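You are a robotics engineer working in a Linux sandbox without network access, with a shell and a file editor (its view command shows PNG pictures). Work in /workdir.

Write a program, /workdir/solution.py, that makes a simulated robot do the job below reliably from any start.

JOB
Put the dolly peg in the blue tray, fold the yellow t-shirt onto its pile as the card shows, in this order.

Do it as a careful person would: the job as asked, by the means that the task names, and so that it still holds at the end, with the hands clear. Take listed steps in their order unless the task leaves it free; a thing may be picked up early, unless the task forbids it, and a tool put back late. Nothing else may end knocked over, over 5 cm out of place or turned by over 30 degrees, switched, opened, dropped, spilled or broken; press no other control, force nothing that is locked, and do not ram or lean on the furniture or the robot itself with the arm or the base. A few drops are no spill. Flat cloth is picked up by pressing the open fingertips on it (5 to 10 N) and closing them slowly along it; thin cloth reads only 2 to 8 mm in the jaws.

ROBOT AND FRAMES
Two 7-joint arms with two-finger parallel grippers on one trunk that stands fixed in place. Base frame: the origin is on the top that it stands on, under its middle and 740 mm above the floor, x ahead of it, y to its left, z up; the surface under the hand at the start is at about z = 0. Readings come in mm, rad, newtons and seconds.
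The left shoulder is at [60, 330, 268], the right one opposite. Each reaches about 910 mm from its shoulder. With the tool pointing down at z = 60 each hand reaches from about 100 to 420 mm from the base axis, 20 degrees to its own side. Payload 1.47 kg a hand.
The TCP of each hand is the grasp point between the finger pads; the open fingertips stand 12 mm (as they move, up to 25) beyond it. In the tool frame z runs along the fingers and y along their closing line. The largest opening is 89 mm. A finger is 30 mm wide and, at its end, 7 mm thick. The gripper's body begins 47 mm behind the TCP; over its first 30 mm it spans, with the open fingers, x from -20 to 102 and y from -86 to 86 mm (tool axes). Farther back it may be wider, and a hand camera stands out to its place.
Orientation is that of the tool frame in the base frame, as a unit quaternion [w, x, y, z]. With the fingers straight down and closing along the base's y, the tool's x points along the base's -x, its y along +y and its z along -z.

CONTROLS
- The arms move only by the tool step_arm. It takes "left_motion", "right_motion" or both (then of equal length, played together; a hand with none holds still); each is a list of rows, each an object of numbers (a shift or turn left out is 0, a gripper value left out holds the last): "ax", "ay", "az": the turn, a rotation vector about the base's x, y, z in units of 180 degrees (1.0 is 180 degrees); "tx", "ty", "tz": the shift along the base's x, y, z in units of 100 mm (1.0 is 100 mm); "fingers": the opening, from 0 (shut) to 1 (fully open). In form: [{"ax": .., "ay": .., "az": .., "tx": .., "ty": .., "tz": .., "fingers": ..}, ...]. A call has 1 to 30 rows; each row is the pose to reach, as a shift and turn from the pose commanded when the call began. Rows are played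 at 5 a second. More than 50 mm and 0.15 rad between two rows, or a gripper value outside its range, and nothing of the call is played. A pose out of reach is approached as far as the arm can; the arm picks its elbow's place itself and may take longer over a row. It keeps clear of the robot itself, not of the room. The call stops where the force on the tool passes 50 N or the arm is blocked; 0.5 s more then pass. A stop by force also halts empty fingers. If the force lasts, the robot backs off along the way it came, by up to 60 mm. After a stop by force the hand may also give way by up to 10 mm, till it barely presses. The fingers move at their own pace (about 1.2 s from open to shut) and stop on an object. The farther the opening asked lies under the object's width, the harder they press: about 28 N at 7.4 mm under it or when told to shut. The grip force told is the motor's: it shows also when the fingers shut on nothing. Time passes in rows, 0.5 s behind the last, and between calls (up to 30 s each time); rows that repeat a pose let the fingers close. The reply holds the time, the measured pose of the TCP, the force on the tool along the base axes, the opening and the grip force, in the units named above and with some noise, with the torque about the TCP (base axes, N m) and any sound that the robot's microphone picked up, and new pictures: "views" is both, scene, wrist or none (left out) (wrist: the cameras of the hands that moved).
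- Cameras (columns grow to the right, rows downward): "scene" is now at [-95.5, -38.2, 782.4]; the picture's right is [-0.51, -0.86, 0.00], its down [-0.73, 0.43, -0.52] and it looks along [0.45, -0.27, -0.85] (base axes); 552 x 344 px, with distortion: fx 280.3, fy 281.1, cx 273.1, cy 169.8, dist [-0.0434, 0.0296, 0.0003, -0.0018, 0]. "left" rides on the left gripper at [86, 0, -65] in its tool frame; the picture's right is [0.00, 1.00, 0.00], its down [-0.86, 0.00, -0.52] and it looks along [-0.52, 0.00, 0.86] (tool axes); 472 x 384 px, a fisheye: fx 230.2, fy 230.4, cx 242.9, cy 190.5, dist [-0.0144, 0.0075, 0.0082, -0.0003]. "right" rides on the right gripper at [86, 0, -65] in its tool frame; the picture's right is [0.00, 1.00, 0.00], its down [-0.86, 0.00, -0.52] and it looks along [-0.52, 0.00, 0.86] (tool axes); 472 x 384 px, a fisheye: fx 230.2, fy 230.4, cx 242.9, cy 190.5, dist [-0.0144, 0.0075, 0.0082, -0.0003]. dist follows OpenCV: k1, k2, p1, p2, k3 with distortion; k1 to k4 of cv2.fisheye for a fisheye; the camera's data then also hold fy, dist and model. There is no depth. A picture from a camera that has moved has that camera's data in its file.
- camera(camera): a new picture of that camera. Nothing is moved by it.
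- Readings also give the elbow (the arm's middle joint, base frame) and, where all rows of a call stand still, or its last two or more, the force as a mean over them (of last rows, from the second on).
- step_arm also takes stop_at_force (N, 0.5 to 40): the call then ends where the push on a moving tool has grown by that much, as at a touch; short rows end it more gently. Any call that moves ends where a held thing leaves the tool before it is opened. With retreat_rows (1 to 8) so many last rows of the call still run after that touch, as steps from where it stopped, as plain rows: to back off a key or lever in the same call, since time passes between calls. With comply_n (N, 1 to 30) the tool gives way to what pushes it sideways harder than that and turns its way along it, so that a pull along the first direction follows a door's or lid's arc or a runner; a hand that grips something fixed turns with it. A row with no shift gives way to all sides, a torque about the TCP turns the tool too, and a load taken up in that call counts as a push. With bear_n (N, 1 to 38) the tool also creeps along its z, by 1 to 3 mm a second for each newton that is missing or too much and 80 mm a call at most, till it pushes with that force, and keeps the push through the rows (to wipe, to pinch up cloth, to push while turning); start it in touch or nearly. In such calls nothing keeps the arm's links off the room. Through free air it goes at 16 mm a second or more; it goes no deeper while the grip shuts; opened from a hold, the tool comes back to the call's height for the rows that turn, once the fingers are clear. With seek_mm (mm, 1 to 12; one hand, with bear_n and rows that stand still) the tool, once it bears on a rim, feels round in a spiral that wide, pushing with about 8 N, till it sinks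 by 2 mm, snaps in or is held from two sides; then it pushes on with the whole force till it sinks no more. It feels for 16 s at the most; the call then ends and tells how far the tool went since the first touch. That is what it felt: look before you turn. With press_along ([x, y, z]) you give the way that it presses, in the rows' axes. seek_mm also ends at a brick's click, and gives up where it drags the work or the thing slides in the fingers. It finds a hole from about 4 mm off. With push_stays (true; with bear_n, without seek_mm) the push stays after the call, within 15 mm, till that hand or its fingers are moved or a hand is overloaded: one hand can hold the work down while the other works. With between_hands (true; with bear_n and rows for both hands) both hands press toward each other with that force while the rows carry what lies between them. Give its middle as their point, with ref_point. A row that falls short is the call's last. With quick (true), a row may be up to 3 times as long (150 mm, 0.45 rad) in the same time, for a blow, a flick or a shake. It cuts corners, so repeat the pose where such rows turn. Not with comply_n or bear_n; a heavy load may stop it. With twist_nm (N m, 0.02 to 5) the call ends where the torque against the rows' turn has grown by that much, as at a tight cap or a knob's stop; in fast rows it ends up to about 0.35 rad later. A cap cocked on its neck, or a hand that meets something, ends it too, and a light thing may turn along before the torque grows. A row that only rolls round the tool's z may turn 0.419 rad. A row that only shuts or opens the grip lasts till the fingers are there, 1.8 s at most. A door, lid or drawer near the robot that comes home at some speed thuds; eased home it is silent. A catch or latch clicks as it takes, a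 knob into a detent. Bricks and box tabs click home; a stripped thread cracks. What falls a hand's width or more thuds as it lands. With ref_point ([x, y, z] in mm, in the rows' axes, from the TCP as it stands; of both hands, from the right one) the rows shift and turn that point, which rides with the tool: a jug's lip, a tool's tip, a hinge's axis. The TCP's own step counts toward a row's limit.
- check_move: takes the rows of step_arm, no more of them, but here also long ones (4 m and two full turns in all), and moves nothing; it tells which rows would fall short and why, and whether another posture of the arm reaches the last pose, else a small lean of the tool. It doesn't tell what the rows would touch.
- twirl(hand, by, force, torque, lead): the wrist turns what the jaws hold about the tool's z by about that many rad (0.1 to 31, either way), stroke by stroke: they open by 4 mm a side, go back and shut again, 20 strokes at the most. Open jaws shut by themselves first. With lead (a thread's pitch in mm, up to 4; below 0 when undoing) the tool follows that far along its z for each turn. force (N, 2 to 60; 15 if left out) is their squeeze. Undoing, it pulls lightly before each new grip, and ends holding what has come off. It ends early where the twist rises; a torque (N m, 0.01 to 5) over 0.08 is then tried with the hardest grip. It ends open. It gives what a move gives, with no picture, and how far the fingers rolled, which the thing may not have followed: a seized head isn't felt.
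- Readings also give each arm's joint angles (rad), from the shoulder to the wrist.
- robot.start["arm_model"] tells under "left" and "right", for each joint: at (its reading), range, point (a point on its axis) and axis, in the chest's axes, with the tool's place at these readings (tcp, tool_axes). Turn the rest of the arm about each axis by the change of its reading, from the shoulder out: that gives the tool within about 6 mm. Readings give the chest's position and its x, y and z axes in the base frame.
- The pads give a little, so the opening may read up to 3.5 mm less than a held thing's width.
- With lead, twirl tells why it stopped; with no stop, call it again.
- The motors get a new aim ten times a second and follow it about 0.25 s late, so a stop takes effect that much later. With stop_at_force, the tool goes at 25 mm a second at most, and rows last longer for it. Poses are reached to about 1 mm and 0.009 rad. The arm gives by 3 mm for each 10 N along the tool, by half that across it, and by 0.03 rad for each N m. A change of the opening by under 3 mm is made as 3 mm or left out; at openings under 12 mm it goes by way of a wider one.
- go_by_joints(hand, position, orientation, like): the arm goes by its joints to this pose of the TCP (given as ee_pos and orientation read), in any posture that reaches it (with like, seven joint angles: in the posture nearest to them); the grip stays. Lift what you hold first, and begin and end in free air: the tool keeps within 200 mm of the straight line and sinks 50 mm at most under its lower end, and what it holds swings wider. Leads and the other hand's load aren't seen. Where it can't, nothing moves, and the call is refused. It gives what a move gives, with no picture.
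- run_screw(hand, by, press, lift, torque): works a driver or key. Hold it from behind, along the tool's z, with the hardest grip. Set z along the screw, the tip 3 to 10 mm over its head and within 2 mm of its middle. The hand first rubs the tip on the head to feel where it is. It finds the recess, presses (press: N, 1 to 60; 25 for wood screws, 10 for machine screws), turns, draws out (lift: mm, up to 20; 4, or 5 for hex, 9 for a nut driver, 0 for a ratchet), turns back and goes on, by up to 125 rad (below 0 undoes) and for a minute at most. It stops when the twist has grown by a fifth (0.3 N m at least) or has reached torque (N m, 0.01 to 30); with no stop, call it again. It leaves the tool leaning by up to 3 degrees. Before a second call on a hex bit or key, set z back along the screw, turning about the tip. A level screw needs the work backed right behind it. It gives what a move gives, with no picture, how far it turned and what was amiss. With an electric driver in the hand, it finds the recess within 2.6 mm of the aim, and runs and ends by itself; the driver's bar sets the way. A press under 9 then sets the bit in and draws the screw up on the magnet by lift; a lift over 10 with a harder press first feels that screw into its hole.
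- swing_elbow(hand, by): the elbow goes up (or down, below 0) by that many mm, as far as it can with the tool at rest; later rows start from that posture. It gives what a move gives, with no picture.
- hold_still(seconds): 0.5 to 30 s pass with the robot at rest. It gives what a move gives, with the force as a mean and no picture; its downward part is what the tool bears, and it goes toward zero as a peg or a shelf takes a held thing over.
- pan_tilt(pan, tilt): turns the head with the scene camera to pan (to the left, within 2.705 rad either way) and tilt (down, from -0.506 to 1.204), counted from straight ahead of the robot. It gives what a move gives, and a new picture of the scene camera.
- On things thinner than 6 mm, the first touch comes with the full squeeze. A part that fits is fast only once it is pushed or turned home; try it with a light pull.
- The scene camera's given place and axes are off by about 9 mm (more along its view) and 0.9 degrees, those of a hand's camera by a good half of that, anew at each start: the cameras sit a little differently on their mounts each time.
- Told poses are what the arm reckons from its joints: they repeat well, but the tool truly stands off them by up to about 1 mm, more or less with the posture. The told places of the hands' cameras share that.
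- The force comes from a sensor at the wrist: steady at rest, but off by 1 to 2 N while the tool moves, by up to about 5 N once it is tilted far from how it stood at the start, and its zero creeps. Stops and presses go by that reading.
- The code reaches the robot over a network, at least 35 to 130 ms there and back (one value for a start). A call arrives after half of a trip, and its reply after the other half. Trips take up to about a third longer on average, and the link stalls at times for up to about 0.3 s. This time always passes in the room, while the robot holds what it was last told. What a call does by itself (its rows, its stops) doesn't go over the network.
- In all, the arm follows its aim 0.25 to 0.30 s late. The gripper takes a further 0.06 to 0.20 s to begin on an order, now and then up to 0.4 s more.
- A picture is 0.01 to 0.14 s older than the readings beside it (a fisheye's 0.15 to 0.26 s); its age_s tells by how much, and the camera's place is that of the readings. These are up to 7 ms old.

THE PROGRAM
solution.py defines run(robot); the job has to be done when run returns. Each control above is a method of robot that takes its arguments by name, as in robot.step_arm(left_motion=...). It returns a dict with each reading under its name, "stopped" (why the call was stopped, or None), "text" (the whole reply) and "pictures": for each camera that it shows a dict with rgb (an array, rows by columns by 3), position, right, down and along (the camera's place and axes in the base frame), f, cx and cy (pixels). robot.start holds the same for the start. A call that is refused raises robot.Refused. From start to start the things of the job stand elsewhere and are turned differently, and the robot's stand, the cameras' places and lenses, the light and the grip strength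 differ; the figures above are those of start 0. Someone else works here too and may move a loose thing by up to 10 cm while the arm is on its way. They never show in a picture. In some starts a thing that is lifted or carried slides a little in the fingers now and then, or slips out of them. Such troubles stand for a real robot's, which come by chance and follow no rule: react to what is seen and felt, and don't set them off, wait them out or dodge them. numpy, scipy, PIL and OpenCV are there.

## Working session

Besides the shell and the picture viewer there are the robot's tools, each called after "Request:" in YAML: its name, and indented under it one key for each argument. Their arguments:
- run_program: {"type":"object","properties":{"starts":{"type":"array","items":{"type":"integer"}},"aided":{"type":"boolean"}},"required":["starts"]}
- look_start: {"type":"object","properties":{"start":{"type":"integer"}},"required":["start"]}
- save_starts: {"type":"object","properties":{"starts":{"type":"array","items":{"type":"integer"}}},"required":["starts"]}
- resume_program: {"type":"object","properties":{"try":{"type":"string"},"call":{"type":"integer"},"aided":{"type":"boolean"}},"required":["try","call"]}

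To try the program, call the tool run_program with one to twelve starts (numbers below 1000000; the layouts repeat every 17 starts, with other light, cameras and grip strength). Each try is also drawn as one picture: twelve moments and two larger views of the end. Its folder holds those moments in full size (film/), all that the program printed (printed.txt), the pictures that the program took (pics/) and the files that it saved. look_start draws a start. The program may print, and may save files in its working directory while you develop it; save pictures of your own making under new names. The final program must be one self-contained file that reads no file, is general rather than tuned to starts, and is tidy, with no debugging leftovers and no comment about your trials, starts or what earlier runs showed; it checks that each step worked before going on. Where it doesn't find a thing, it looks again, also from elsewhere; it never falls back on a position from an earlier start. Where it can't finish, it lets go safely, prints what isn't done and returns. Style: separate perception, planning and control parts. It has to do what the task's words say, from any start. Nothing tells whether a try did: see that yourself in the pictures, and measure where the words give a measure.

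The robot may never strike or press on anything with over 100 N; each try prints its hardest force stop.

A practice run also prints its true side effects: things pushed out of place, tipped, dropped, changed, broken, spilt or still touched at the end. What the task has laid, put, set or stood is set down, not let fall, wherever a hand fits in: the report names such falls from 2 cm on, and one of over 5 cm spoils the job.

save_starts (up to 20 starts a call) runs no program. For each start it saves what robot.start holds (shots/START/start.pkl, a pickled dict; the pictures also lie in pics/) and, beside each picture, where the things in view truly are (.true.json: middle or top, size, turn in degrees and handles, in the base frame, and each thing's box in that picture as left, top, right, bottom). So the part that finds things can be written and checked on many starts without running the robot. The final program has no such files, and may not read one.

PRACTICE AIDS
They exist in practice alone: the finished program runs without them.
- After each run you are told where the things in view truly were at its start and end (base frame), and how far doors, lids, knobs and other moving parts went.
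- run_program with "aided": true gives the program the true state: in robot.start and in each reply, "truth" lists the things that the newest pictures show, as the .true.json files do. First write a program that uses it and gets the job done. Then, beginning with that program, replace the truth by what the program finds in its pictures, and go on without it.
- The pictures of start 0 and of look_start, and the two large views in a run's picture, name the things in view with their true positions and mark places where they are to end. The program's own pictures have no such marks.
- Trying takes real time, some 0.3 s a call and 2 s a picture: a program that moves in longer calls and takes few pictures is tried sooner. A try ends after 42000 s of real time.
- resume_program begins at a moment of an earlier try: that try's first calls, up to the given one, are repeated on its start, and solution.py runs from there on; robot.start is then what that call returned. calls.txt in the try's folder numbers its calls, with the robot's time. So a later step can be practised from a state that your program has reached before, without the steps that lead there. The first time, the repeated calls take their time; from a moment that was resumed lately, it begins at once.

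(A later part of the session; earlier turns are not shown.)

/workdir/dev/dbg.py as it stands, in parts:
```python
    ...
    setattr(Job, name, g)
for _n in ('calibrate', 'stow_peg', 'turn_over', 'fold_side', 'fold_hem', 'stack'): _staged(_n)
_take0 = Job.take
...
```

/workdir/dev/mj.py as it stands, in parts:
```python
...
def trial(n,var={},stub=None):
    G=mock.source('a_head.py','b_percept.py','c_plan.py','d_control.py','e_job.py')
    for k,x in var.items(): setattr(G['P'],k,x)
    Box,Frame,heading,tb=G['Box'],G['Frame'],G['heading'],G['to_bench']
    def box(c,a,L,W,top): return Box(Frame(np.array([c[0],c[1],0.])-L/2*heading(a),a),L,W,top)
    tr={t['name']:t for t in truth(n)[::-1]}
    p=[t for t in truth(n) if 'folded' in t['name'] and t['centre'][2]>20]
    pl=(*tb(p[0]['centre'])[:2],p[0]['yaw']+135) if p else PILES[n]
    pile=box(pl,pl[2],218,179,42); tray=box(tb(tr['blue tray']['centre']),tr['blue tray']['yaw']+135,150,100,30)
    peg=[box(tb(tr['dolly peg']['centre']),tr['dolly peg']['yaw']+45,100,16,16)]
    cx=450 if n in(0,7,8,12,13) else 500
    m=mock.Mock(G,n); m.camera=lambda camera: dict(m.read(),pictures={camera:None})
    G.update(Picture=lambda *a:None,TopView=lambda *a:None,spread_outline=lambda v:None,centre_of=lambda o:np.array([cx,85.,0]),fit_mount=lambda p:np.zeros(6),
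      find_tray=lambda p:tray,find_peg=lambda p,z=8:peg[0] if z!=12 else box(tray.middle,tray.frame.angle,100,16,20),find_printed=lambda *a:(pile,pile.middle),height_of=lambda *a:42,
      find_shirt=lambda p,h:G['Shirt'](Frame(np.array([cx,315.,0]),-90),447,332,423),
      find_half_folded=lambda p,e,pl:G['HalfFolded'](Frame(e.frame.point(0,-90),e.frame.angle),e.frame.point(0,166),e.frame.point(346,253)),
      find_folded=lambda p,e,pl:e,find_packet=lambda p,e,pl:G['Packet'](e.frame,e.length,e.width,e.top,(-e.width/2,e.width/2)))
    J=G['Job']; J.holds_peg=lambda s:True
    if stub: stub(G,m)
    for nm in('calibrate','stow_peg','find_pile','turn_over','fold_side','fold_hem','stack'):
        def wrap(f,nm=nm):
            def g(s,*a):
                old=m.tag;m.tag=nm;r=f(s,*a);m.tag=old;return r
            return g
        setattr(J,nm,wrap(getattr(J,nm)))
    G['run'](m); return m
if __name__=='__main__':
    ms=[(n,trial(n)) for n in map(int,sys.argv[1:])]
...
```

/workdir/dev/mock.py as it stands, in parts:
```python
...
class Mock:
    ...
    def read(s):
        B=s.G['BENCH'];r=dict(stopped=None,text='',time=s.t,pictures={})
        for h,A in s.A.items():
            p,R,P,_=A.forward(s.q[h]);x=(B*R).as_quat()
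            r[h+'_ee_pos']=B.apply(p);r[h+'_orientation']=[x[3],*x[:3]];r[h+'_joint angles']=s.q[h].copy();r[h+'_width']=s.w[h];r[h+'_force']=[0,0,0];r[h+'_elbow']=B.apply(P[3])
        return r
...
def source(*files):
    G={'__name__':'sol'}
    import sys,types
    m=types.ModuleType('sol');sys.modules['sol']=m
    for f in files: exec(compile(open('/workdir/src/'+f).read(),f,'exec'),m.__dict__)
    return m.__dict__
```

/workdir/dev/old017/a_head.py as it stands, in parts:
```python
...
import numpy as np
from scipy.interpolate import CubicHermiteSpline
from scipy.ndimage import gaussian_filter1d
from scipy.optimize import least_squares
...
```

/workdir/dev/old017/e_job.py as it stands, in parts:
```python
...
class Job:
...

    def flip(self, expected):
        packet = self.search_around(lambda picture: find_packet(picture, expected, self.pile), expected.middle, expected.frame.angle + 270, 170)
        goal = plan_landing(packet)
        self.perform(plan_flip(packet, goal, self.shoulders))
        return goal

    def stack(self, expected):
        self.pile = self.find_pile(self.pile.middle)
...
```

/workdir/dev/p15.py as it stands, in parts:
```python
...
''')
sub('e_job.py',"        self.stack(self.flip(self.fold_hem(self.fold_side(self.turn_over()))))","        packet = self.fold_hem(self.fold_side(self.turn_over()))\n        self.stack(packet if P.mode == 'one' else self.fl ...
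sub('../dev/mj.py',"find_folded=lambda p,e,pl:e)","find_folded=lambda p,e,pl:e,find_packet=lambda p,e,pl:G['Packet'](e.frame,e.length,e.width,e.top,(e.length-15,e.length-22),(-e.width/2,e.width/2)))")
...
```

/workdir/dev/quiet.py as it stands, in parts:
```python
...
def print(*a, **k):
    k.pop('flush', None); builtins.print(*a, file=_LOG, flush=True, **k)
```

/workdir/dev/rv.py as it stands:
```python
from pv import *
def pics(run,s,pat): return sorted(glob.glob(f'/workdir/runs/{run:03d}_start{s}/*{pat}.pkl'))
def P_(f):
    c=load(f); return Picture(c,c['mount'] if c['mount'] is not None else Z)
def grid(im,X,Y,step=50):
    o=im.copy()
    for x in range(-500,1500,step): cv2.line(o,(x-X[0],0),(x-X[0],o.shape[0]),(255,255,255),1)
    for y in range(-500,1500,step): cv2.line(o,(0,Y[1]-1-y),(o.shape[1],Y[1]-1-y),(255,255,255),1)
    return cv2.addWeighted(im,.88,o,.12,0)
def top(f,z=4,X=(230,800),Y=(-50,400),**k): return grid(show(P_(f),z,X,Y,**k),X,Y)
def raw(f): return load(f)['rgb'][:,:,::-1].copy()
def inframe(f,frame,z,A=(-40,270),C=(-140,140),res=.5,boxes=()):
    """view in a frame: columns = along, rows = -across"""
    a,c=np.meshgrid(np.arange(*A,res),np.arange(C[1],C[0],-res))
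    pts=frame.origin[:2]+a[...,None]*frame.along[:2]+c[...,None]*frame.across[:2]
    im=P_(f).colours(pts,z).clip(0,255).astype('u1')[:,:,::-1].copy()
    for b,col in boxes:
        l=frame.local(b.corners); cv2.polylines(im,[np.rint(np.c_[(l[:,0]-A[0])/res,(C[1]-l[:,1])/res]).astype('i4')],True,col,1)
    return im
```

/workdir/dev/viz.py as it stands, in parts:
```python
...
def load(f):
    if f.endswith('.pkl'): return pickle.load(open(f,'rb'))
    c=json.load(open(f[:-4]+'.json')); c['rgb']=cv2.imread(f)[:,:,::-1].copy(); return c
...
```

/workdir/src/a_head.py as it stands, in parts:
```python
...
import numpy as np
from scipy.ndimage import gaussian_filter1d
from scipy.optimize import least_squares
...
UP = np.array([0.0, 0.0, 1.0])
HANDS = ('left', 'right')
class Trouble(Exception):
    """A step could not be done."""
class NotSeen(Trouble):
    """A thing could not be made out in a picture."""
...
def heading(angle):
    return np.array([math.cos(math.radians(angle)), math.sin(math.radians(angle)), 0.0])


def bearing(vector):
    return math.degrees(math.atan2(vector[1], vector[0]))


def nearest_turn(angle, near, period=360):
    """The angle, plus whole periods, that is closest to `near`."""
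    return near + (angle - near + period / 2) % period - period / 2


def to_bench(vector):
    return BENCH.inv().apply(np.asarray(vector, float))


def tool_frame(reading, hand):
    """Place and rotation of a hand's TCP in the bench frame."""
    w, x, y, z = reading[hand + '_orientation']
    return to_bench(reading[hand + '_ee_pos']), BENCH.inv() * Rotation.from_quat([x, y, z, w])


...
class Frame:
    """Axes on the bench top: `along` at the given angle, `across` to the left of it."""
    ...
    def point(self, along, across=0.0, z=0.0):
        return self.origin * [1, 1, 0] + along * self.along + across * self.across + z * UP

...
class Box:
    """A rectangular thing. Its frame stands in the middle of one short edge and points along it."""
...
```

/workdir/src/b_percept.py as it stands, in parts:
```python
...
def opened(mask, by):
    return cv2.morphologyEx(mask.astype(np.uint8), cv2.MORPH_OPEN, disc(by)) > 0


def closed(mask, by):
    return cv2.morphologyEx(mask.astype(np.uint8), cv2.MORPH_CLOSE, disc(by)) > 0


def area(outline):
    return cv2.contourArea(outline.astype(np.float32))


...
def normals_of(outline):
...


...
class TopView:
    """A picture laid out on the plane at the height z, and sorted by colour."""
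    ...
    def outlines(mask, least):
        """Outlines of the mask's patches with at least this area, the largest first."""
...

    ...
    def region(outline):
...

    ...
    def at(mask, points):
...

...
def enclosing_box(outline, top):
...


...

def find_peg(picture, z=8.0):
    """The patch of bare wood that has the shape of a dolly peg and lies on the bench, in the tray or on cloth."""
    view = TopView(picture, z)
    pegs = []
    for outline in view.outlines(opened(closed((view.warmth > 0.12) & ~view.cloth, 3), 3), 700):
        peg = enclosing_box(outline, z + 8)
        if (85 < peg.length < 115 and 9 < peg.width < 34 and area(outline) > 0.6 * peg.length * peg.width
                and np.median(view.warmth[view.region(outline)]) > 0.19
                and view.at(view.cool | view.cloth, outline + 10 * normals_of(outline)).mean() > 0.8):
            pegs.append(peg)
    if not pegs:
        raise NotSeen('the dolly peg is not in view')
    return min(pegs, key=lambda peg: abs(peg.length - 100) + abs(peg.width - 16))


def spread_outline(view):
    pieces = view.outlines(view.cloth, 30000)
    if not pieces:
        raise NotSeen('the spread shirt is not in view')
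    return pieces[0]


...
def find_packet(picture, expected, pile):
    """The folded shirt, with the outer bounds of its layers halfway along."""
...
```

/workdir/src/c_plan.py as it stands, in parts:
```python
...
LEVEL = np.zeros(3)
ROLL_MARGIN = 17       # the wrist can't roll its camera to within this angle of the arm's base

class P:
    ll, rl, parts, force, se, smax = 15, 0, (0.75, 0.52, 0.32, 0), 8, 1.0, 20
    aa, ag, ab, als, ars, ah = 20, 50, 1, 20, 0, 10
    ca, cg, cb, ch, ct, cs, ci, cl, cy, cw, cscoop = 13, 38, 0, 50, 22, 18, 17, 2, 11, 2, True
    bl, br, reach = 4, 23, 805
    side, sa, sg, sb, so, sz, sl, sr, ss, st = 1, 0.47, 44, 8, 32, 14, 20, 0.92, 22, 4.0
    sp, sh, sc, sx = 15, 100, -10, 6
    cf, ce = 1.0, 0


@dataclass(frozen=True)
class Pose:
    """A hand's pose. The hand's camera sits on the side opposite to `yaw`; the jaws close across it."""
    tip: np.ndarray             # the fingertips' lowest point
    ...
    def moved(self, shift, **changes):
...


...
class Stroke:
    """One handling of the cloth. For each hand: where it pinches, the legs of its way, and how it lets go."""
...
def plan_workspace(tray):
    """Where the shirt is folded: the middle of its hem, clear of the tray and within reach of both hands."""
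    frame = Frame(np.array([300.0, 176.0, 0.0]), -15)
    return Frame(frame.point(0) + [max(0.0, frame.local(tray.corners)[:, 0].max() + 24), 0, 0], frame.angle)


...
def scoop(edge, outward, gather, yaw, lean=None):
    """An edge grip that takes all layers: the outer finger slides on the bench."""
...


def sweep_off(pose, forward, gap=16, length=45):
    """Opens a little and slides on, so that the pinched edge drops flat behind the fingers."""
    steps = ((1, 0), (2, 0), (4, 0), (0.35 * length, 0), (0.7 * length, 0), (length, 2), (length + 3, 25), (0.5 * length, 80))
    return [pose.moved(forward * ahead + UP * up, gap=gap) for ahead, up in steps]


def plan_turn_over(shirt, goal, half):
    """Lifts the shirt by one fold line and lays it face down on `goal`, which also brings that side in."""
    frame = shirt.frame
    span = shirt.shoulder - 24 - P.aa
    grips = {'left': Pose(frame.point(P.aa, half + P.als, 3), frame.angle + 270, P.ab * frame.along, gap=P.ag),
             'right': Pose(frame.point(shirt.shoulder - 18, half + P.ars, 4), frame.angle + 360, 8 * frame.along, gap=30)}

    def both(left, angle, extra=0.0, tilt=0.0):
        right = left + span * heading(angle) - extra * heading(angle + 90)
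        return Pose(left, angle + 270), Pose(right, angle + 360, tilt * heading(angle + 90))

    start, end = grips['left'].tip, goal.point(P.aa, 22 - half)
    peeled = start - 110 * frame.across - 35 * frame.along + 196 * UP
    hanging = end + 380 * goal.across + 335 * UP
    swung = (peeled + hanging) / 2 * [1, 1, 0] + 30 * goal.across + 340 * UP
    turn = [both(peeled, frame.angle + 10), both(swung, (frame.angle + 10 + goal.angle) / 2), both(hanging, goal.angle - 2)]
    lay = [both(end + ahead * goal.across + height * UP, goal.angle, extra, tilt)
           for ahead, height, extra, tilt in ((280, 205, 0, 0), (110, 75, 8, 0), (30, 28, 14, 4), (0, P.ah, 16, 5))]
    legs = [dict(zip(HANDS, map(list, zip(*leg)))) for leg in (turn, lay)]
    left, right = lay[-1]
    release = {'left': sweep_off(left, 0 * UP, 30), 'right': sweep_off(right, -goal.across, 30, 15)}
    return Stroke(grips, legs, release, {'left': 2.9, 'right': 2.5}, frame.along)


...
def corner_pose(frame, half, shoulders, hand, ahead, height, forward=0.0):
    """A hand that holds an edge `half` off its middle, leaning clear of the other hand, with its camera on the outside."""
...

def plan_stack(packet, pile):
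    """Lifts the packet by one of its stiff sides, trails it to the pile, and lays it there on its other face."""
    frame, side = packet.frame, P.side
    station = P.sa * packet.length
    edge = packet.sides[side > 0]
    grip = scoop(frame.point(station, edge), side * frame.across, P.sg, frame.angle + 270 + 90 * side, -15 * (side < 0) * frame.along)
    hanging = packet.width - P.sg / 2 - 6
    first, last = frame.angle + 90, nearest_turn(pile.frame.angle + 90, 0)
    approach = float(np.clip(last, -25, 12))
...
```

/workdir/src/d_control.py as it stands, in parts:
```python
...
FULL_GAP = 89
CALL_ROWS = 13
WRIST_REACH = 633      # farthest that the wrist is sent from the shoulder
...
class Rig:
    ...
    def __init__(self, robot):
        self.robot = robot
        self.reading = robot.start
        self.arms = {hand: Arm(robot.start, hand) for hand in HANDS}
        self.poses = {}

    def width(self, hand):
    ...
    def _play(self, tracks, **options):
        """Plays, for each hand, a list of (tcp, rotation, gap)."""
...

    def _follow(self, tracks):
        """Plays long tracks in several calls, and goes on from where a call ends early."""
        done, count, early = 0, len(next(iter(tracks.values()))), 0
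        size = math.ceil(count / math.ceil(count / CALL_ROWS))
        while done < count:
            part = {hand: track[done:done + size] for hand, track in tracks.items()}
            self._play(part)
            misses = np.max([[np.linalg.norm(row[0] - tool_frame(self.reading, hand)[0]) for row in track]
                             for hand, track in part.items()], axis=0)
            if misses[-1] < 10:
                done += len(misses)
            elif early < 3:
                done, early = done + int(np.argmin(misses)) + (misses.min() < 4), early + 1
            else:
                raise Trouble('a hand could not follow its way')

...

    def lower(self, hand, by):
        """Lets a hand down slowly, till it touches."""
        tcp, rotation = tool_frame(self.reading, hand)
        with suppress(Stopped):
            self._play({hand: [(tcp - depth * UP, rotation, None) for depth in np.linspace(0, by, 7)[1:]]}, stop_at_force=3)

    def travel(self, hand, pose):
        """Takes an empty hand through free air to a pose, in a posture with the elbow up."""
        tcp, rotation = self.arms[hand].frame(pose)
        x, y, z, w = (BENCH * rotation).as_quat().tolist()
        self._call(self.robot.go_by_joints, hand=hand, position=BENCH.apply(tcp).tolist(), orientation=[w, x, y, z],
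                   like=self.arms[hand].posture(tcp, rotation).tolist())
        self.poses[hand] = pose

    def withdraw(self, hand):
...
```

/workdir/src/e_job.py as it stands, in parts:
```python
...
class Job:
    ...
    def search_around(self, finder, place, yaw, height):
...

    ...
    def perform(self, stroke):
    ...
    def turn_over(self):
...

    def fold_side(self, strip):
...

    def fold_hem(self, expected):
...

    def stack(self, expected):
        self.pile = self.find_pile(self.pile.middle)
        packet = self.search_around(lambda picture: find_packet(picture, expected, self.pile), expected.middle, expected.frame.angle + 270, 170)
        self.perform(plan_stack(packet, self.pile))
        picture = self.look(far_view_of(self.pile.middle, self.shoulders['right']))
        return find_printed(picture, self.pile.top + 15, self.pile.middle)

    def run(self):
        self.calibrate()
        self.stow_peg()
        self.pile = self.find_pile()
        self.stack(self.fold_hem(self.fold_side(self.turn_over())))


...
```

View /workdir/dev/m1.png

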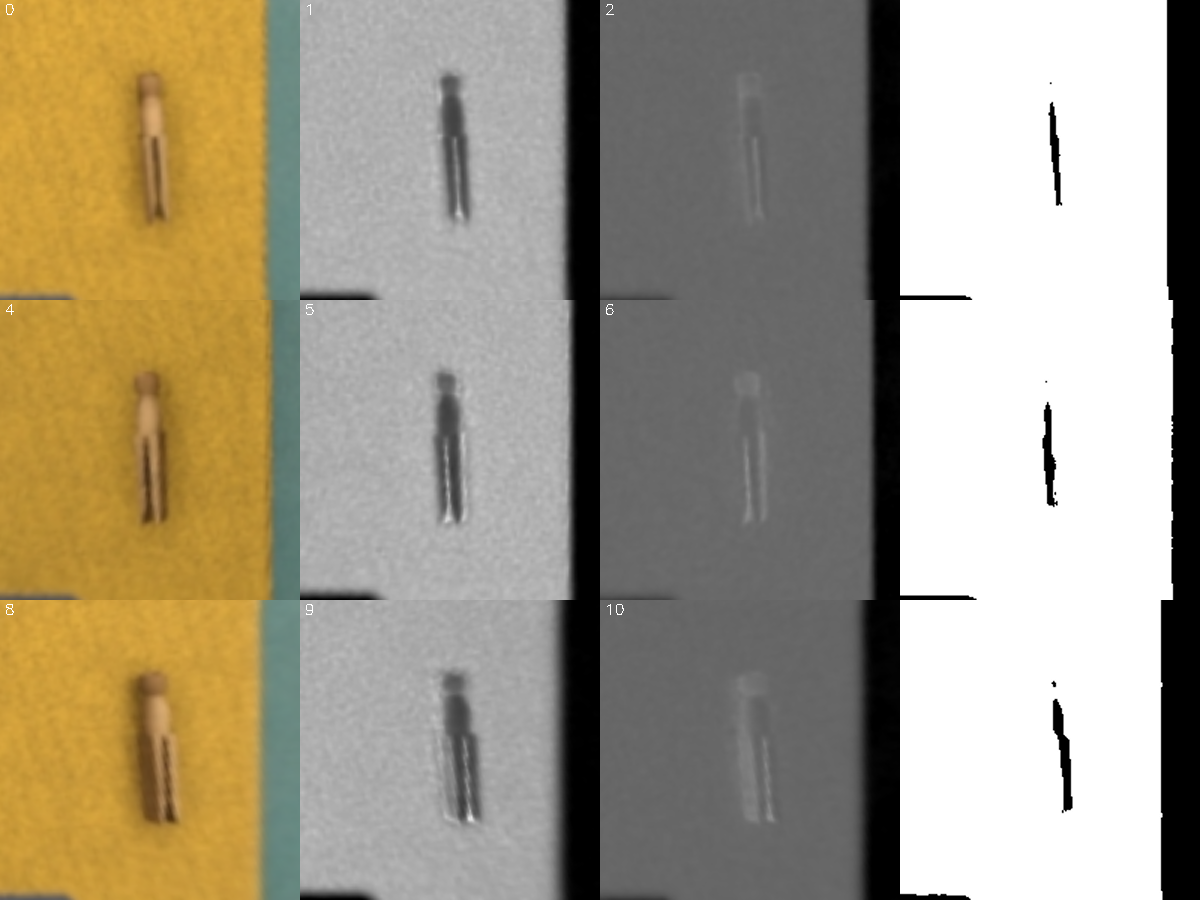

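```bash
cd /workdir/dev; mkdir -p old019; cp ../src/*.py old019/; cat ed.py mv.py; cat > p20.py <<'E'
from ed import *
import re
def rd(f): return open('/workdir/src/'+f).read()
def wr(f,s): open('/workdir/src/'+f,'w').write(s)
def rep(f,a,b):
    s=rd(f); assert s.count(a)==1,(f,a,s.count(a)); wr(f,s.replace(a,b))
def cut(f,a,b,new):
    s=rd(f); i=s.index(a); j=s.index(b,i) if b else len(s); wr(f,s[:i]+new+s[j:])
if __name__=='__main__':
  rep('a_head.py','from scipy.ndimage','from scipy.interpolate import CubicHermiteSpline\nfrom scipy.ndimage')
  cut('b_percept.py','def find_peg','def spread_outline','''def find_peg(picture, z=8.0):
    """The patch of bare wood that has the shape of a dolly peg and lies on the bench, in the tray or on cloth."""
    view = TopView(picture, z)
    dyed = view.yellowness > (0.82 * np.median(view.yellowness[view.yellow]) if view.yellow.sum() > 5000 else 0.36)
    pegs = []
    for outline in view.outlines(opened(closed((view.warmth > 0.12) & ~opened(dyed, 3), 2), 3), 700):
        around = outline + 10 * normals_of(outline)
        peg = enclosing_box(outline, z + 8 + 4 * (view.at(view.cloth, around).mean() > 0.3))
        if (85 < peg.length < 115 and 9 < peg.width < 34 and area(outline) > 0.6 * peg.length * peg.width
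                and np.median(view.warmth[view.region(outline)]) > 0.19 and view.at(view.cool | view.cloth, around).mean() > 0.8):
            pegs.append(peg)
    if not pegs:
        raise NotSeen('the dolly peg is not in view')
    return min(pegs, key=lambda peg: abs(peg.length - 100) + abs(peg.width - 16))


''')
  rep('c_plan.py','.max() + 24), 0, 0]','.max() + 46), 0, 0]')
  cut('c_plan.py','    side, sa,','\n\n@dataclass','''    sa, sg, so, sz, sl, ss, st, sw = 0.5, 42, 30, 20, 15, 36, 4.0, 36
    sp, sh, sc, sx = 10, 85, -35, 0
    cf, ce = 0.7, 0
    fg, fi, fz, fs, fw, fp, fscoop, fd, fb = 38, 24, 22, 34, 36, 15, False, 0, 0
''')
  rep('c_plan.py','13, 38, 0, 50, 22','13, 38, 0, 43, 22')
  cut('c_plan.py','def sweep_off','def plan_turn_over','''def sweep_off(pose, forward, gap=16, length=45, lead=4):
    """Opens a little and slides on, so that the pinched edge drops flat behind the fingers."""
    steps = ((0.25 * lead, 0), (0.5 * lead, 0), (lead, 0), (max(0.35 * length, lead + 4), 0), (0.7 * length, 0), (length, 2),
             (length + 3, 25), (0.5 * length, 80))
    return [pose.moved(forward * ahead + UP * up, gap=gap) for ahead, up in steps]


''')
  cut('c_plan.py','def plan_stack',None,'''def plan_flip_goal(packet, pile):
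    """Where the packet is laid collar side up: within reach of both hands, with one side toward the pile."""
    last = nearest_turn(pile.frame.angle + 90, 0)
    first = float(np.clip(last, -30, -20))
    middle = pile.middle + (FLIP_STATION - pile.middle[0]) * np.array([1, math.tan(math.radians((first + last) / 2)), 0])
    middle[1] = np.clip(middle[1], 140, 200)
    return Box(Frame(middle - packet.length / 2 * heading(first + 270), first + 270), packet.length, packet.width, packet.top)


def plan_flip(packet, goal, shoulders):
    """Lifts the packet by the corners of its folded edge, turns it as it hangs and lays it down on its other face."""
    frame, last = packet.frame, Frame(goal.frame.origin, goal.frame.angle - 180)
    hanging = packet.length - P.fg / 2 + 4

    def both(way):
        return {hand: [corner_pose(axes, packet.width / 2 - P.fi, shoulders, hand, *place) for axes, *place in way] for hand in HANDS}

    gap = P.fg + 6
    grips = {hand: replace(path[0], gap=gap, brink=-frame.along if P.fscoop else None)
             for hand, path in both([(frame, gap / 2 - 6, 6, P.fb)]).items()}
    run_up = hanging + 85 + P.fd
    midway = Frame((frame.point(90) + last.point(-run_up)) / 2, (frame.angle + last.angle) / 2)
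    lift = both([(frame, 45, 90), (frame, 75, 165), (frame, 90, hanging + 12)])
    turn = both([(midway, 0, hanging + 15), (last, -run_up, hanging + 12)])
    lay = both([(last, -short, height, -P.fp * part) for short, height, part in
                ((run_up - 45, hanging - 35, 0), (160, 115, 0.3), (90, 62, 0.7), (45, P.fz + 10, 1), (20, P.fz, 1))])
    release = {hand: sweep_off(path[-1], last.along, P.fs, P.fw, 10) for hand, path in lay.items()}
    return Stroke(grips, [lift, turn, lay], release, dict.fromkeys(HANDS, 3.0), frame.along)


def plan_stack(packet, pile):
    """Takes the packet by the middle of one side, trails it along the bench and draws it steeply up onto the pile.

    It follows the hand like a trailer, so the way is planned for a point behind the hand.
    """
    first, last = (nearest_turn(box.frame.angle + 90, 0) for box in (packet, pile))
    station, behind = P.sa * packet.length, 60
    grip = scoop(packet.frame.point(station, packet.sides[1]), heading(first), P.sg, first + 270)
    near = Frame(pile.frame.point(station + (pile.length - packet.length) / 2 + P.sx, -packet.width / 2), last)
    hanging = packet.width - P.sg / 2 - 6

    def pose(tip, angle, lean=P.sp):
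        return Pose(tip, angle + 270, -lean * heading(angle))

    ends = [grip.tip * [1, 1, 0] - behind * heading(first), near.point(-5 - behind)]
    span = np.linalg.norm(ends[1] - ends[0])
    axle = CubicHermiteSpline([0, 1], ends, [span * heading(first), span * heading(last)])
    trail = []
    for part, height in ((0.1, 55), (0.3, P.sh), (0.5, P.sh + 8), (0.75, (P.sh + hanging + P.sc) / 2), (1, hanging + P.sc)):
        angle = bearing(axle(part, 1))
        trail.append(pose(axle(part) + behind * heading(angle) + height * UP, angle))
    climb = [pose(near.point(45, 0, pile.top + hanging - 32 + P.sc), last), pose(near.point(100, 0, pile.top + hanging - 66 + 0.7 * P.sc), last)]
    lay = [pose(near.point(138, 0, pile.top + 52), last, P.sl), pose(near.point(packet.width - P.so, 0, pile.top + P.sz), last, P.sl)]
    legs = [{'right': leg} for leg in (trail, climb, lay)]
    return Stroke({'right': grip}, legs, {'right': sweep_off(lay[-1], near.along, P.ss, P.sw, 12)}, {'right': P.st}, -heading(first))
''')
  rep('c_plan.py','ROLL_MARGIN = 17 ','FLIP_STATION = 565     # the farthest place along the bench where both hands can lay the packet\nROLL_MARGIN = 17 ')
  rep('d_control.py','CALL_ROWS = 13','CALL_ROWS = 9')
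  cut('d_control.py','    def _follow','    def lower','''    def _spaced(self, ways, step):
        """Tracks from where the hands are through their lists of (tcp, rotation, gap), with rows close enough to be played."""
        frames = {hand: [tool_frame(self.reading, hand), *way] for hand, way in ways.items()}
        tracks = {hand: [] for hand in ways}
        for leg in range(len(next(iter(ways.values())))):
            changes = {hand: (frame[leg + 1][0] - frame[leg][0], (frame[leg + 1][1] * frame[leg][1].inv()).as_rotvec())
                       for hand, frame in frames.items()}
            rows = max(math.ceil(max(np.linalg.norm(shift) / step, np.linalg.norm(turn) / 0.13, 1) - 0.05)
                       for shift, turn in changes.values())
            for hand, (shift, turn) in changes.items():
                tcp, rotation = frames[hand][leg][:2]
                tracks[hand] += [(tcp + shift * part, Rotation.from_rotvec(turn * part) * rotation, ways[hand][leg][2])
                                 for part in np.arange(1, rows + 1) / rows]
        return tracks

    def _follow(self, ways, step=40.0):
        """Plays long ways in several calls, and goes on from where a call ends early."""
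        early = 0
        while all(ways.values()):
            tracks = self._spaced(ways, step)
            count = len(next(iter(tracks.values())))
            part = {hand: track[:math.ceil(count / math.ceil(count / CALL_ROWS))] for hand, track in tracks.items()}
            self._play(part)
            misses = np.max([[np.linalg.norm(row[0] - tool_frame(self.reading, hand)[0]) for row in track]
                             for hand, track in part.items()], axis=0)
            done = len(misses) if misses[-1] < 10 else int(np.argmin(misses)) + (misses.min() < 4)
            early += misses[-1] >= 10
            if early > 3:
                raise Trouble('a hand could not follow its way')
            ways = {hand: track[done:] for hand, track in tracks.items()}

    def move(self, paths, step=40.0):
        """Takes the hands together through their lists of poses, `step` mm to a row at most."""
        self._follow({hand: [(*self.arms[hand].frame(pose), pose.gap) for pose in path] for hand, path in paths.items()}, step)

''')
  rep('d_control.py','        self.poses = {}\n','')
  rep('d_control.py','        self.poses[hand] = pose\n','')
  rep('e_job.py','    def stack(self','''    def flip(self, expected):
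        packet = self.search_around(lambda picture: find_packet(picture, expected, self.pile), expected.middle, expected.frame.angle + 270, 170)
        goal = plan_flip_goal(packet, self.pile)
        self.perform(plan_flip(packet, goal, self.shoulders))
        return goal

    def stack(self''')
  rep('e_job.py','''expected.middle, expected.frame.angle + 270, 170)
        self.perform(plan_stack''','''expected.middle, expected.frame.angle, 170)
        self.perform(plan_stack''')
  rep('e_job.py','self.stack(self.fold_hem(self.fold_side(self.turn_over())))','self.stack(self.flip(self.fold_hem(self.fold_side(self.turn_over()))))')
E
python3 p20.py; cd /workdir/dev; grep -n "poses\b" ../src/d_control.py ../src/e_job.py | grep self.poses; sed -i "s/'fold_hem', 'stack'): _staged/'fold_hem', 'flip', 'stack'): _staged/" dbg.py; cat mock.py mj.py
```

```text
import os
os.chdir('/workdir/src')
def sub(f,a,b):
    s=open(f).read(); assert s.count(a)==1,(f,a,s.count(a)); open(f,'w').write(s.replace(a,b))
def tail(f,a,b):
    s=open(f).read(); assert s.count(a)==1,(f,a,s.count(a)); open(f,'w').write(s[:s.index(a)]+b)
def between(f,a,z,b):
    s=open(f).read(); assert s.count(a)==1,(f,a,s.count(a)); i=s.index(a); j=s.index(z,i); open(f,'w').write(s[:i]+b+s[j:])
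import mj,numpy as np,sys
src=open(sys.argv[1]).read(); exec(src[src.index('\n')+1:src.index('_run0')])
for n,v in VAR.items():
    m=mj.trial(n,v)
    print(n,*['%s: '%t+' '.join('%s=%.0f'%x for x in m.stats[t].items() if x[0] in('gap','col','card','llim','rlim','llean','rlean','err'))+' |' for t in sys.argv[2:] if t in m.stats],end='\n')
"""kinematic stand-in for the robot"""
import numpy as np, math, pickle
from scipy.spatial.transform import Rotation
def seg_dist(a,b,c,d):
    t=np.linspace(0,1,12)[:,None];P=a+(b-a)*t;Q=c+(d-c)*t
    return np.linalg.norm(P[:,None]-Q[None],axis=2).min()
class Mock:
    class Refused(Exception): pass
    def __init__(s,G,n,verbose=True):
        s.G=G;s.start=pickle.load(open(f'/workdir/shots/{n}/start.pkl','rb'));s.v=verbose
        s.A={h:G['Arm'](s.start,h) for h in('left','right')}
        s.q={h:np.array(s.start[h+'_joint angles']) for h in s.A};s.t=0;s.w={h:88.8 for h in s.A};s.tag='';s.stats={};s.trace=[]
    def read(s):
        B=s.G['BENCH'];r=dict(stopped=None,text='',time=s.t,pictures={})
        for h,A in s.A.items():
            p,R,P,_=A.forward(s.q[h]);x=(B*R).as_quat()
            r[h+'_ee_pos']=B.apply(p);r[h+'_orientation']=[x[3],*x[:3]];r[h+'_joint angles']=s.q[h].copy();r[h+'_width']=s.w[h];r[h+'_force']=[0,0,0];r[h+'_elbow']=B.apply(P[3])
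        return r
    def ik(s,h,p,R,q):
        A=s.A[h];q=q.copy()
        for k in range(12):
            p0,R0,P,Ax=A.forward(q);e=np.r_[(p-p0)/300,(R*R0.inv()).as_rotvec()]
            if np.abs(e).max()<3e-4:break
            J=np.vstack([np.cross(Ax,p0-P).T/300,Ax.T]);dq=J.T@np.linalg.solve(J@J.T+1e-4*np.eye(6),e)
            q=np.clip(q+dq/max(1,np.abs(dq).max()/.2),*A.limits.T)
        return q,np.abs(e).max()*300
    def body(s,h):
        p,R,P,Ax=s.A[h].forward(s.q[h]);x,y,z=R.as_matrix().T
        w5=P[4]+Ax[4]*((P[5]-P[4])@Ax[4])
        el=P[3]-Ax[3]*((P[3]-s.A[h].shoulder)@Ax[3])
        return dict(fore=(el,w5,50),wrist=(w5,p-247*z,50),hand=(p-247*z,p-70*z,45),cam=(p+80*x-65*z,p+80*x-90*z,28),jaw=(p-55*z+45*y,p-55*z-45*y,20),up=(s.A[h].shoulder,el,55))
    def note(s,err):
        b={h:s.body(h) for h in s.A};o={}
        o['gap']=min(seg_dist(u[0],u[1],v[0],v[1])-u[2]-v[2] for u in b['left'].values() for v in b['right'].values())
        o['elbY']=b['right']['fore'][0][1]
        o['col']=min(seg_dist(b[h][k][0],b[h][k][1],s.A[g].shoulder*[1,1,0],s.A[g].shoulder)-b[h][k][2]-65 for h in b for g in b for k in('hand','cam','jaw'))
        card=1e3
        for k,(a,c,r) in b['right'].items():
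            for t in np.linspace(0,1,6):
                p=a+(c-a)*t;zc=np.clip(p[2],0,265);Xc=max(p[0],480);foot=np.interp(Xc,[480,646,716,1100],[-140,-100,-87,-114])
                card=min(card,np.linalg.norm([p[0]-Xc,max(0,p[1]-(foot-96*zc/265))*.94,p[2]-zc])-r)
        o['card']=card
        for h in s.A:
            m=np.minimum(s.q[h]-s.A[h].limits[:,0],s.A[h].limits[:,1]-s.q[h]);o[h[0]+'lim']=100*m.min()
            o[h[0]+'lean']=-math.degrees(math.acos(min(1,-s.A[h].forward(s.q[h])[1].apply([0,0,1.])[2])))
        o['err']=-err
        d=s.stats.setdefault(s.tag,{})
        for k,v in o.items(): d[k]=min(d.get(k,1e9),v)
        d['t']=s.t
        s.trace.append((s.tag,s.t,{h:(s.A[h].forward(s.q[h])[0].round(),s.q[h].round(2)) for h in s.A},o))
    def step_arm(s,**a):
        B=s.G['BENCH'];hs=[h for h in s.A if h+'_motion' in a];f={h:s.A[h].forward(s.q[h])[:2] for h in hs};last={h:(np.zeros(3),Rotation.identity()) for h in hs}
        for i in range(len(a[hs[0]+'_motion'])):
            err=0
            for h in hs:
                r=a[h+'_motion'][i];d=B.inv().apply([r['tx'],r['ty'],r['tz']])*100;R=Rotation.from_rotvec(B.inv().apply([r['ax'],r['ay'],r['az']])*math.pi)
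                assert np.linalg.norm(d-last[h][0])<=50 and (R*last[h][1].inv()).magnitude()<=.15
                last[h]=(d,R);s.q[h],e=s.ik(h,f[h][0]+d+np.array([0,0,3.*(len(a[h+'_motion'])==4 and 'bear_n' in a)]),R*f[h][1],s.q[h]);err=max(err,e)
                if 'fingers' in r: assert 0<=r['fingers']<=1; s.w[h]=max(5,r['fingers']*89)
            s.t+=.2;s.note(err)
        s.t+=.6;return s.read()
    def go_by_joints(s,hand,position,orientation,like):
        B=s.G['BENCH'];R=B.inv()*Rotation.from_quat([*orientation[1:],orientation[0]])
        q,e=s.ik(hand,B.inv().apply(position),R,np.array(like));q0=s.q[hand]
        for t in np.linspace(0,1,8)[1:]: s.q[hand]=q0+(q-q0)*t;s.note(e)
        s.t+=2.5;return s.read()
    def hold_still(s,seconds): s.t+=seconds;return s.read()
    def camera(s,camera): return s.read()
    def report(s):
        for k,d in s.stats.items(): print('%-10s'%k,' '.join('%s=%.0f'%x for x in d.items()))
    def dump(s,tag,every=3,hands=('right',)):
        for t in [t for t in s.trace if t[0]==tag][::every]:
            print('%.1f'%t[1],*[(' '.join('%4.0f'%v for v in t[2][h][0])+' |'+' '.join('%5.2f'%v for v in t[2][h][1])) for h in hands],'gap %.0f elb %.0f card %.0f err %.0f'%(t[3]['gap'],t[3]['elbY'],t[3]['card'],t[3]['err']))
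def source(*files):
    G={'__name__':'sol'}
    import sys,types
    m=types.ModuleType('sol');sys.modules['sol']=m
    for f in files: exec(compile(open('/workdir/src/'+f).read(),f,'exec'),m.__dict__)
    return m.__dict__
"""whole job on the kinematic mock, with stubbed perception"""
import sys,json,pickle,mock,numpy as np
from viz import truth
PILES={1:(925,106,256),4:(922,201,271),5:(931,156,287),10:(965,109,236),14:(963,144,260),16:(966,174,268)}
def trial(n,var={},stub=None):
    G=mock.source('a_head.py','b_percept.py','c_plan.py','d_control.py','e_job.py')
    for k,x in var.items(): setattr(G['P'],k,x)
    Box,Frame,heading,tb=G['Box'],G['Frame'],G['heading'],G['to_bench']
    def box(c,a,L,W,top): return Box(Frame(np.array([c[0],c[1],0.])-L/2*heading(a),a),L,W,top)
    tr={t['name']:t for t in truth(n)[::-1]}
    p=[t for t in truth(n) if 'folded' in t['name'] and t['centre'][2]>20]
    pl=(*tb(p[0]['centre'])[:2],p[0]['yaw']+135) if p else PILES[n]
    pile=box(pl,pl[2],218,179,42); tray=box(tb(tr['blue tray']['centre']),tr['blue tray']['yaw']+135,150,100,30)
    peg=[box(tb(tr['dolly peg']['centre']),tr['dolly peg']['yaw']+45,100,16,16)]
    cx=450 if n in(0,7,8,12,13) else 500
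    m=mock.Mock(G,n); m.camera=lambda camera: dict(m.read(),pictures={camera:None})
    G.update(Picture=lambda *a:None,TopView=lambda *a:None,spread_outline=lambda v:None,centre_of=lambda o:np.array([cx,85.,0]),fit_mount=lambda p:np.zeros(6),
      find_tray=lambda p:tray,find_peg=lambda p,z=8:peg[0] if z!=12 else box(tray.middle,tray.frame.angle,100,16,20),find_printed=lambda *a:(pile,pile.middle),height_of=lambda *a:42,
      find_shirt=lambda p,h:G['Shirt'](Frame(np.array([cx,315.,0]),-90),447,332,423),
      find_half_folded=lambda p,e,pl:G['HalfFolded'](Frame(e.frame.point(0,-90),e.frame.angle),e.frame.point(0,166),e.frame.point(346,253)),
      find_folded=lambda p,e,pl:e,find_packet=lambda p,e,pl:G['Packet'](e.frame,e.length,e.width,e.top,(-e.width/2,e.width/2)))
    J=G['Job']; J.holds_peg=lambda s:True
    if stub: stub(G,m)
    for nm in('calibrate','stow_peg','find_pile','turn_over','fold_side','fold_hem','stack'):
        def wrap(f,nm=nm):
            def g(s,*a):
                old=m.tag;m.tag=nm;r=f(s,*a);m.tag=old;return r
            return g
        setattr(J,nm,wrap(getattr(J,nm)))
    G['run'](m); return m
if __name__=='__main__':
    ms=[(n,trial(n)) for n in map(int,sys.argv[1:])]
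    for tag in ms[0][1].stats:
        print('%-10s'%tag,' '.join('%s=%.0f(%d)'%(k,*min((m.stats[tag][k],n) for n,m in ms if tag in m.stats)) for k in ms[0][1].stats[tag]))
```

```bash
cd /workdir/dev; sed -i "s/'fold_hem','stack'/'fold_hem','flip','stack'/" mj.py; python3 mj.py $(seq 0 16) | grep -v "^calib\|^stow\|^find"; cat > tp.py <<'E'
from rv import *
import sys
bad=0;n=0
for f in sorted(glob.glob('/workdir/runs/01[89]_start*/*_stow_peg.pkl'))+sorted(glob.glob('/workdir/runs/012_start5/*_stow_peg.pkl')):
    c=load(f); t=[t for t in c['truth'] or [] if 'peg' in t['name']]
    if not t: continue
    c0=to_bench(t[0]['centre'])
    if c0[2]>25: continue
    n+=1
    try:
        b=find_peg(P_(f),c0[2]); e=np.linalg.norm((b.middle-c0)[:2]); da=nearest_turn(b.frame.angle-t[0]['yaw']-45,0,180)
        if e>4 or abs(da)>4 or c0[2]>11.5: print(f[14:],c0.round(),'err %.1f da %.1f L%.0f W%.0f top %.0f'%(e,da,b.length,b.width,b.top-c0[2]))
    except NotSeen as e: print(f[14:],c0.round(),'NOT SEEN')
print(n)
E
timeout 500 python3 tp.py
```

```text
turn_over  gap=177(1) elbY=-223(0) col=162(8) card=23(1) llim=86(5) llean=-23(1) rlim=31(13) rlean=-31(1) err=-0(13) t=78(3)
fold_side  gap=132(1) elbY=-186(0) col=141(13) card=65(1) llim=112(0) llean=-20(1) rlim=51(0) rlean=-12(0) err=-0(1) t=102(3)
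fold_hem   gap=46(0) elbY=-222(2) col=131(13) card=93(7) llim=89(8) llean=-28(16) rlim=19(12) rlean=-22(7) err=-0(6) t=129(16)
flip       gap=52(4) elbY=-307(6) col=111(8) card=82(11) llim=26(2) llean=-25(13) rlim=17(12) rlean=-19(0) err=-0(9) t=157(16)
stack      gap=318(13) elbY=-162(6) col=334(8) card=47(10) llim=112(15) llean=-0(4) rlim=84(16) rlean=-45(16) err=-0(9) t=194(3)
018_start0/10_stow_peg.pkl [134. 156.  12.] err 2.4 da 0.6 L101 W19 top 8
018_start0/11_stow_peg.pkl [134. 156.  12.] err 10.3 da -8.7 L89 W27 top 8
018_start0/12_stow_peg.pkl [134. 156.  12.] NOT SEEN
018_start0/13_stow_peg.pkl [134. 156.  12.] NOT SEEN
018_start1/10_stow_peg.pkl [269. 228.  12.] err 0.6 da 0.1 L101 W18 top 8
018_start1/11_stow_peg.pkl [269. 228.  12.] NOT SEEN
018_start1/12_stow_peg.pkl [269. 228.  12.] NOT SEEN
018_start1/13_stow_peg.pkl [269. 228.  12.] NOT SEEN
018_start10/07_stow_peg.pkl [787. 111.   8.] err 4.0 da -0.9 L102 W26 top 8
018_start10/10_stow_peg.pkl [211. 131.  12.] err 2.7 da 0.1 L103 W18 top 8
018_start10/11_stow_peg.pkl [211. 131.  12.] NOT SEEN
018_start10/12_stow_peg.pkl [211. 131.  12.] NOT SEEN
018_start10/13_stow_peg.pkl [211. 131.  12.] NOT SEEN
018_start12/10_stow_peg.pkl [146. 159.  12.] err 1.9 da 1.2 L102 W19 top 8
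018_start12/11_stow_peg.pkl [146. 159.  12.] NOT SEEN
018_start12/12_stow_peg.pkl [146. 159.  12.] NOT SEEN
018_start12/13_stow_peg.pkl [146. 159.  12.] NOT SEEN
018_start13/10_stow_peg.pkl [151. 181.  12.] err 2.4 da 0.7 L99 W18 top 8
018_start13/11_stow_peg.pkl [151. 181.  12.] NOT SEEN
018_start13/12_stow_peg.pkl [151. 181.  12.] NOT SEEN
018_start13/13_stow_peg.pkl [151. 181.  12.] NOT SEEN
018_start2/10_stow_peg.pkl [202. 103.  12.] err 1.6 da 0.9 L103 W19 top 8
018_start2/11_stow_peg.pkl [202. 103.  12.] NOT SEEN
018_start2/12_stow_peg.pkl [202. 103.  12.] NOT SEEN
018_start2/13_stow_peg.pkl [202. 103.  12.] NOT SEEN
018_start3/10_stow_peg.pkl [192. 227.  12.] err 1.7 da -1.3 L103 W18 top 8
018_start3/11_stow_peg.pkl [192. 227.  12.] NOT SEEN
018_start3/12_stow_peg.pkl [192. 227.  12.] NOT SEEN
018_start3/13_stow_peg.pkl [192. 227.  12.] NOT SEEN
018_start4/10_stow_peg.pkl [171. 127.  12.] err 0.6 da -1.2 L103 W19 top 8
018_start4/11_stow_peg.pkl [171. 127.  12.] NOT SEEN
018_start4/12_stow_peg.pkl [171. 127.  12.] NOT SEEN
018_start4/13_stow_peg.pkl [171. 127.  12.] NOT SEEN
018_start5/10_stow_peg.pkl [192.  93.  12.] err 1.9 da 0.5 L106 W19 top 8
018_start5/11_stow_peg.pkl [192.  93.  12.] NOT SEEN
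018_start5/12_stow_peg.pkl [192.  93.  12.] NOT SEEN
018_start5/13_stow_peg.pkl [192.  93.  12.] NOT SEEN
018_start6/10_stow_peg.pkl [170. 115.  12.] err 1.5 da -1.6 L101 W19 top 8
018_start6/11_stow_peg.pkl [170. 115.  12.] NOT SEEN
018_start6/12_stow_peg.pkl [170. 115.  12.] NOT SEEN
018_start6/13_stow_peg.pkl [170. 115.  12.] NOT SEEN
018_start7/10_stow_peg.pkl [148. 227.  12.] err 1.3 da -0.2 L101 W18 top 8
018_start7/11_stow_peg.pkl [148. 227.  12.] NOT SEEN
018_start7/12_stow_peg.pkl [148. 227.  12.] NOT SEEN
018_start7/13_stow_peg.pkl [148. 227.  12.] NOT SEEN
018_start9/10_stow_peg.pkl [164. 116.  12.] err 0.5 da -2.3 L102 W20 top 8
018_start9/11_stow_peg.pkl [164. 116.  12.] NOT SEEN
018_start9/12_stow_peg.pkl [164. 116.  12.] NOT SEEN
018_start9/13_stow_peg.pkl [164. 116.  12.] NOT SEEN
019_start0/10_stow_peg.pkl [133. 156.  12.] err 1.8 da 1.3 L102 W19 top 8
019_start0/11_stow_peg.pkl [133. 156.  12.] err 9.3 da -7.7 L94 W29 top 8
019_start0/12_stow_peg.pkl [133. 156.  12.] NOT SEEN
019_start0/13_stow_peg.pkl [133. 156.  12.] NOT SEEN
019_start1/10_stow_peg.pkl [268. 224.  12.] err 0.3 da 0.2 L102 W18 top 8
019_start1/11_stow_peg.pkl [268. 224.  12.] NOT SEEN
019_start1/12_stow_peg.pkl [268. 224.  12.] NOT SEEN
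019_start1/13_stow_peg.pkl [268. 224.  12.] NOT SEEN
019_start10/06_stow_peg.pkl [787. 111.   8.] err 4.5 da 0.5 L102 W26 top 8
019_start10/07_stow_peg.pkl [787. 111.   8.] err 4.2 da -0.3 L102 W26 top 8
019_start10/10_stow_peg.pkl [211. 131.  12.] err 1.9 da 0.3 L101 W18 top 8
019_start10/11_stow_peg.pkl [211. 131.  12.] NOT SEEN
019_start10/12_stow_peg.pkl [211. 131.  12.] NOT SEEN
019_start10/13_stow_peg.pkl [211. 131.  12.] NOT SEEN
019_start12/10_stow_peg.pkl [145. 158.  12.] err 3.0 da -1.0 L101 W19 top 8
019_start12/11_stow_peg.pkl [145. 158.  12.] NOT SEEN
019_start12/12_stow_peg.pkl [145. 158.  12.] NOT SEEN
019_start12/13_stow_peg.pkl [145. 158.  12.] NOT SEEN
019_start13/09_stow_peg.pkl [538. 189.  12.] NOT SEEN
019_start13/10_stow_peg.pkl [538. 189.  12.] err 2.7 da 2.0 L96 W18 top 12
019_start13/11_stow_peg.pkl [538. 189.  12.] err 2.8 da 1.2 L96 W18 top 12
019_start13/12_stow_peg.pkl [538. 189.  12.] err 3.1 da -2.1 L96 W18 top 12
019_start13/13_stow_peg.pkl [538. 189.  12.] err 4.2 da 0.1 L100 W23 top 12
019_start13/14_stow_peg.pkl [538. 189.  12.] err 2.8 da 2.1 L95 W18 top 12
019_start13/15_stow_peg.pkl [538. 189.  12.] err 2.9 da 1.1 L95 W18 top 12
019_start13/16_stow_peg.pkl [538. 189.  12.] err 1.1 da -2.0 L95 W17 top 12
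019_start13/17_stow_peg.pkl [538. 189.  12.] err 4.0 da 0.0 L100 W23 top 12
019_start13/18_stow_peg.pkl [538. 189.  12.] err 2.2 da 4.5 L98 W20 top 12
019_start13/19_stow_peg.pkl [538. 189.  12.] err 2.2 da 4.1 L96 W19 top 12
019_start13/20_stow_peg.pkl [538. 189.  12.] err 2.7 da -1.7 L95 W18 top 12
019_start13/21_stow_peg.pkl [538. 189.  12.] err 3.9 da -0.1 L99 W23 top 12
019_start13/22_stow_peg.pkl [538. 189.  12.] err 3.2 da 0.4 L97 W17 top 12
019_start13/23_stow_peg.pkl [538. 189.  12.] err 2.4 da -0.9 L95 W18 top 12
019_start13/24_stow_peg.pkl [538. 189.  12.] err 2.9 da -1.1 L96 W18 top 12
019_start13/25_stow_peg.pkl [538. 189.  12.] err 4.7 da 0.3 L96 W23 top 12
019_start2/10_stow_peg.pkl [202.  96.  12.] err 1.2 da 0.8 L103 W19 top 8
019_start2/11_stow_peg.pkl [202.  96.  12.] NOT SEEN
019_start2/12_stow_peg.pkl [202.  96.  12.] NOT SEEN
019_start2/13_stow_peg.pkl [202.  96.  12.] NOT SEEN
019_start3/06_stow_peg.pkl [721. 158.   8.] err 4.1 da 2.4 L102 W25 top 8
019_start3/10_stow_peg.pkl [192. 227.  12.] err 1.2 da -0.3 L102 W18 top 8
019_start3/11_stow_peg.pkl [192. 227.  12.] NOT SEEN
019_start3/12_stow_peg.pkl [192. 227.  12.] NOT SEEN
019_start3/13_stow_peg.pkl [192. 227.  12.] NOT SEEN
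019_start4/10_stow_peg.pkl [170. 127.  12.] err 0.9 da -1.0 L102 W19 top 8
019_start4/11_stow_peg.pkl [170. 127.  12.] NOT SEEN
019_start4/12_stow_peg.pkl [170. 127.  12.] NOT SEEN
019_start4/13_stow_peg.pkl [170. 127.  12.] NOT SEEN
019_start5/10_stow_peg.pkl [192.  98.  12.] err 0.7 da -0.9 L103 W20 top 8
019_start5/11_stow_peg.pkl [192.  98.  12.] NOT SEEN
019_start5/12_stow_peg.pkl [192.  98.  12.] NOT SEEN
019_start5/13_stow_peg.pkl [192.  98.  12.] NOT SEEN
019_start6/10_stow_peg.pkl [172. 115.  12.] err 1.1 da -0.7 L101 W19 top 8
019_start6/11_stow_peg.pkl [172. 115.  12.] NOT SEEN
019_start6/12_stow_peg.pkl [172. 115.  12.] NOT SEEN
019_start6/13_stow_peg.pkl [172. 115.  12.] NOT SEEN
019_start7/10_stow_peg.pkl [148. 227.  12.] err 1.3 da 0.3 L102 W18 top 8
019_start7/11_stow_peg.pkl [148. 227.  12.] NOT SEEN
019_start7/12_stow_peg.pkl [148. 227.  12.] NOT SEEN
019_start7/13_stow_peg.pkl [148. 227.  12.] NOT SEEN
019_start9/10_stow_peg.pkl [165. 114.  12.] err 1.1 da -1.2 L103 W20 top 8
019_start9/11_stow_peg.pkl [165. 114.  12.] NOT SEEN
019_start9/12_stow_peg.pkl [165. 114.  12.] NOT SEEN
019_start9/13_stow_peg.pkl [165. 114.  12.] NOT SEEN
012_start5/09_stow_peg.pkl [769. 151.   8.] NOT SEEN
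012_start5/10_stow_peg.pkl [769. 151.   8.] NOT SEEN
012_start5/11_stow_peg.pkl [769. 151.   8.] NOT SEEN
187
```

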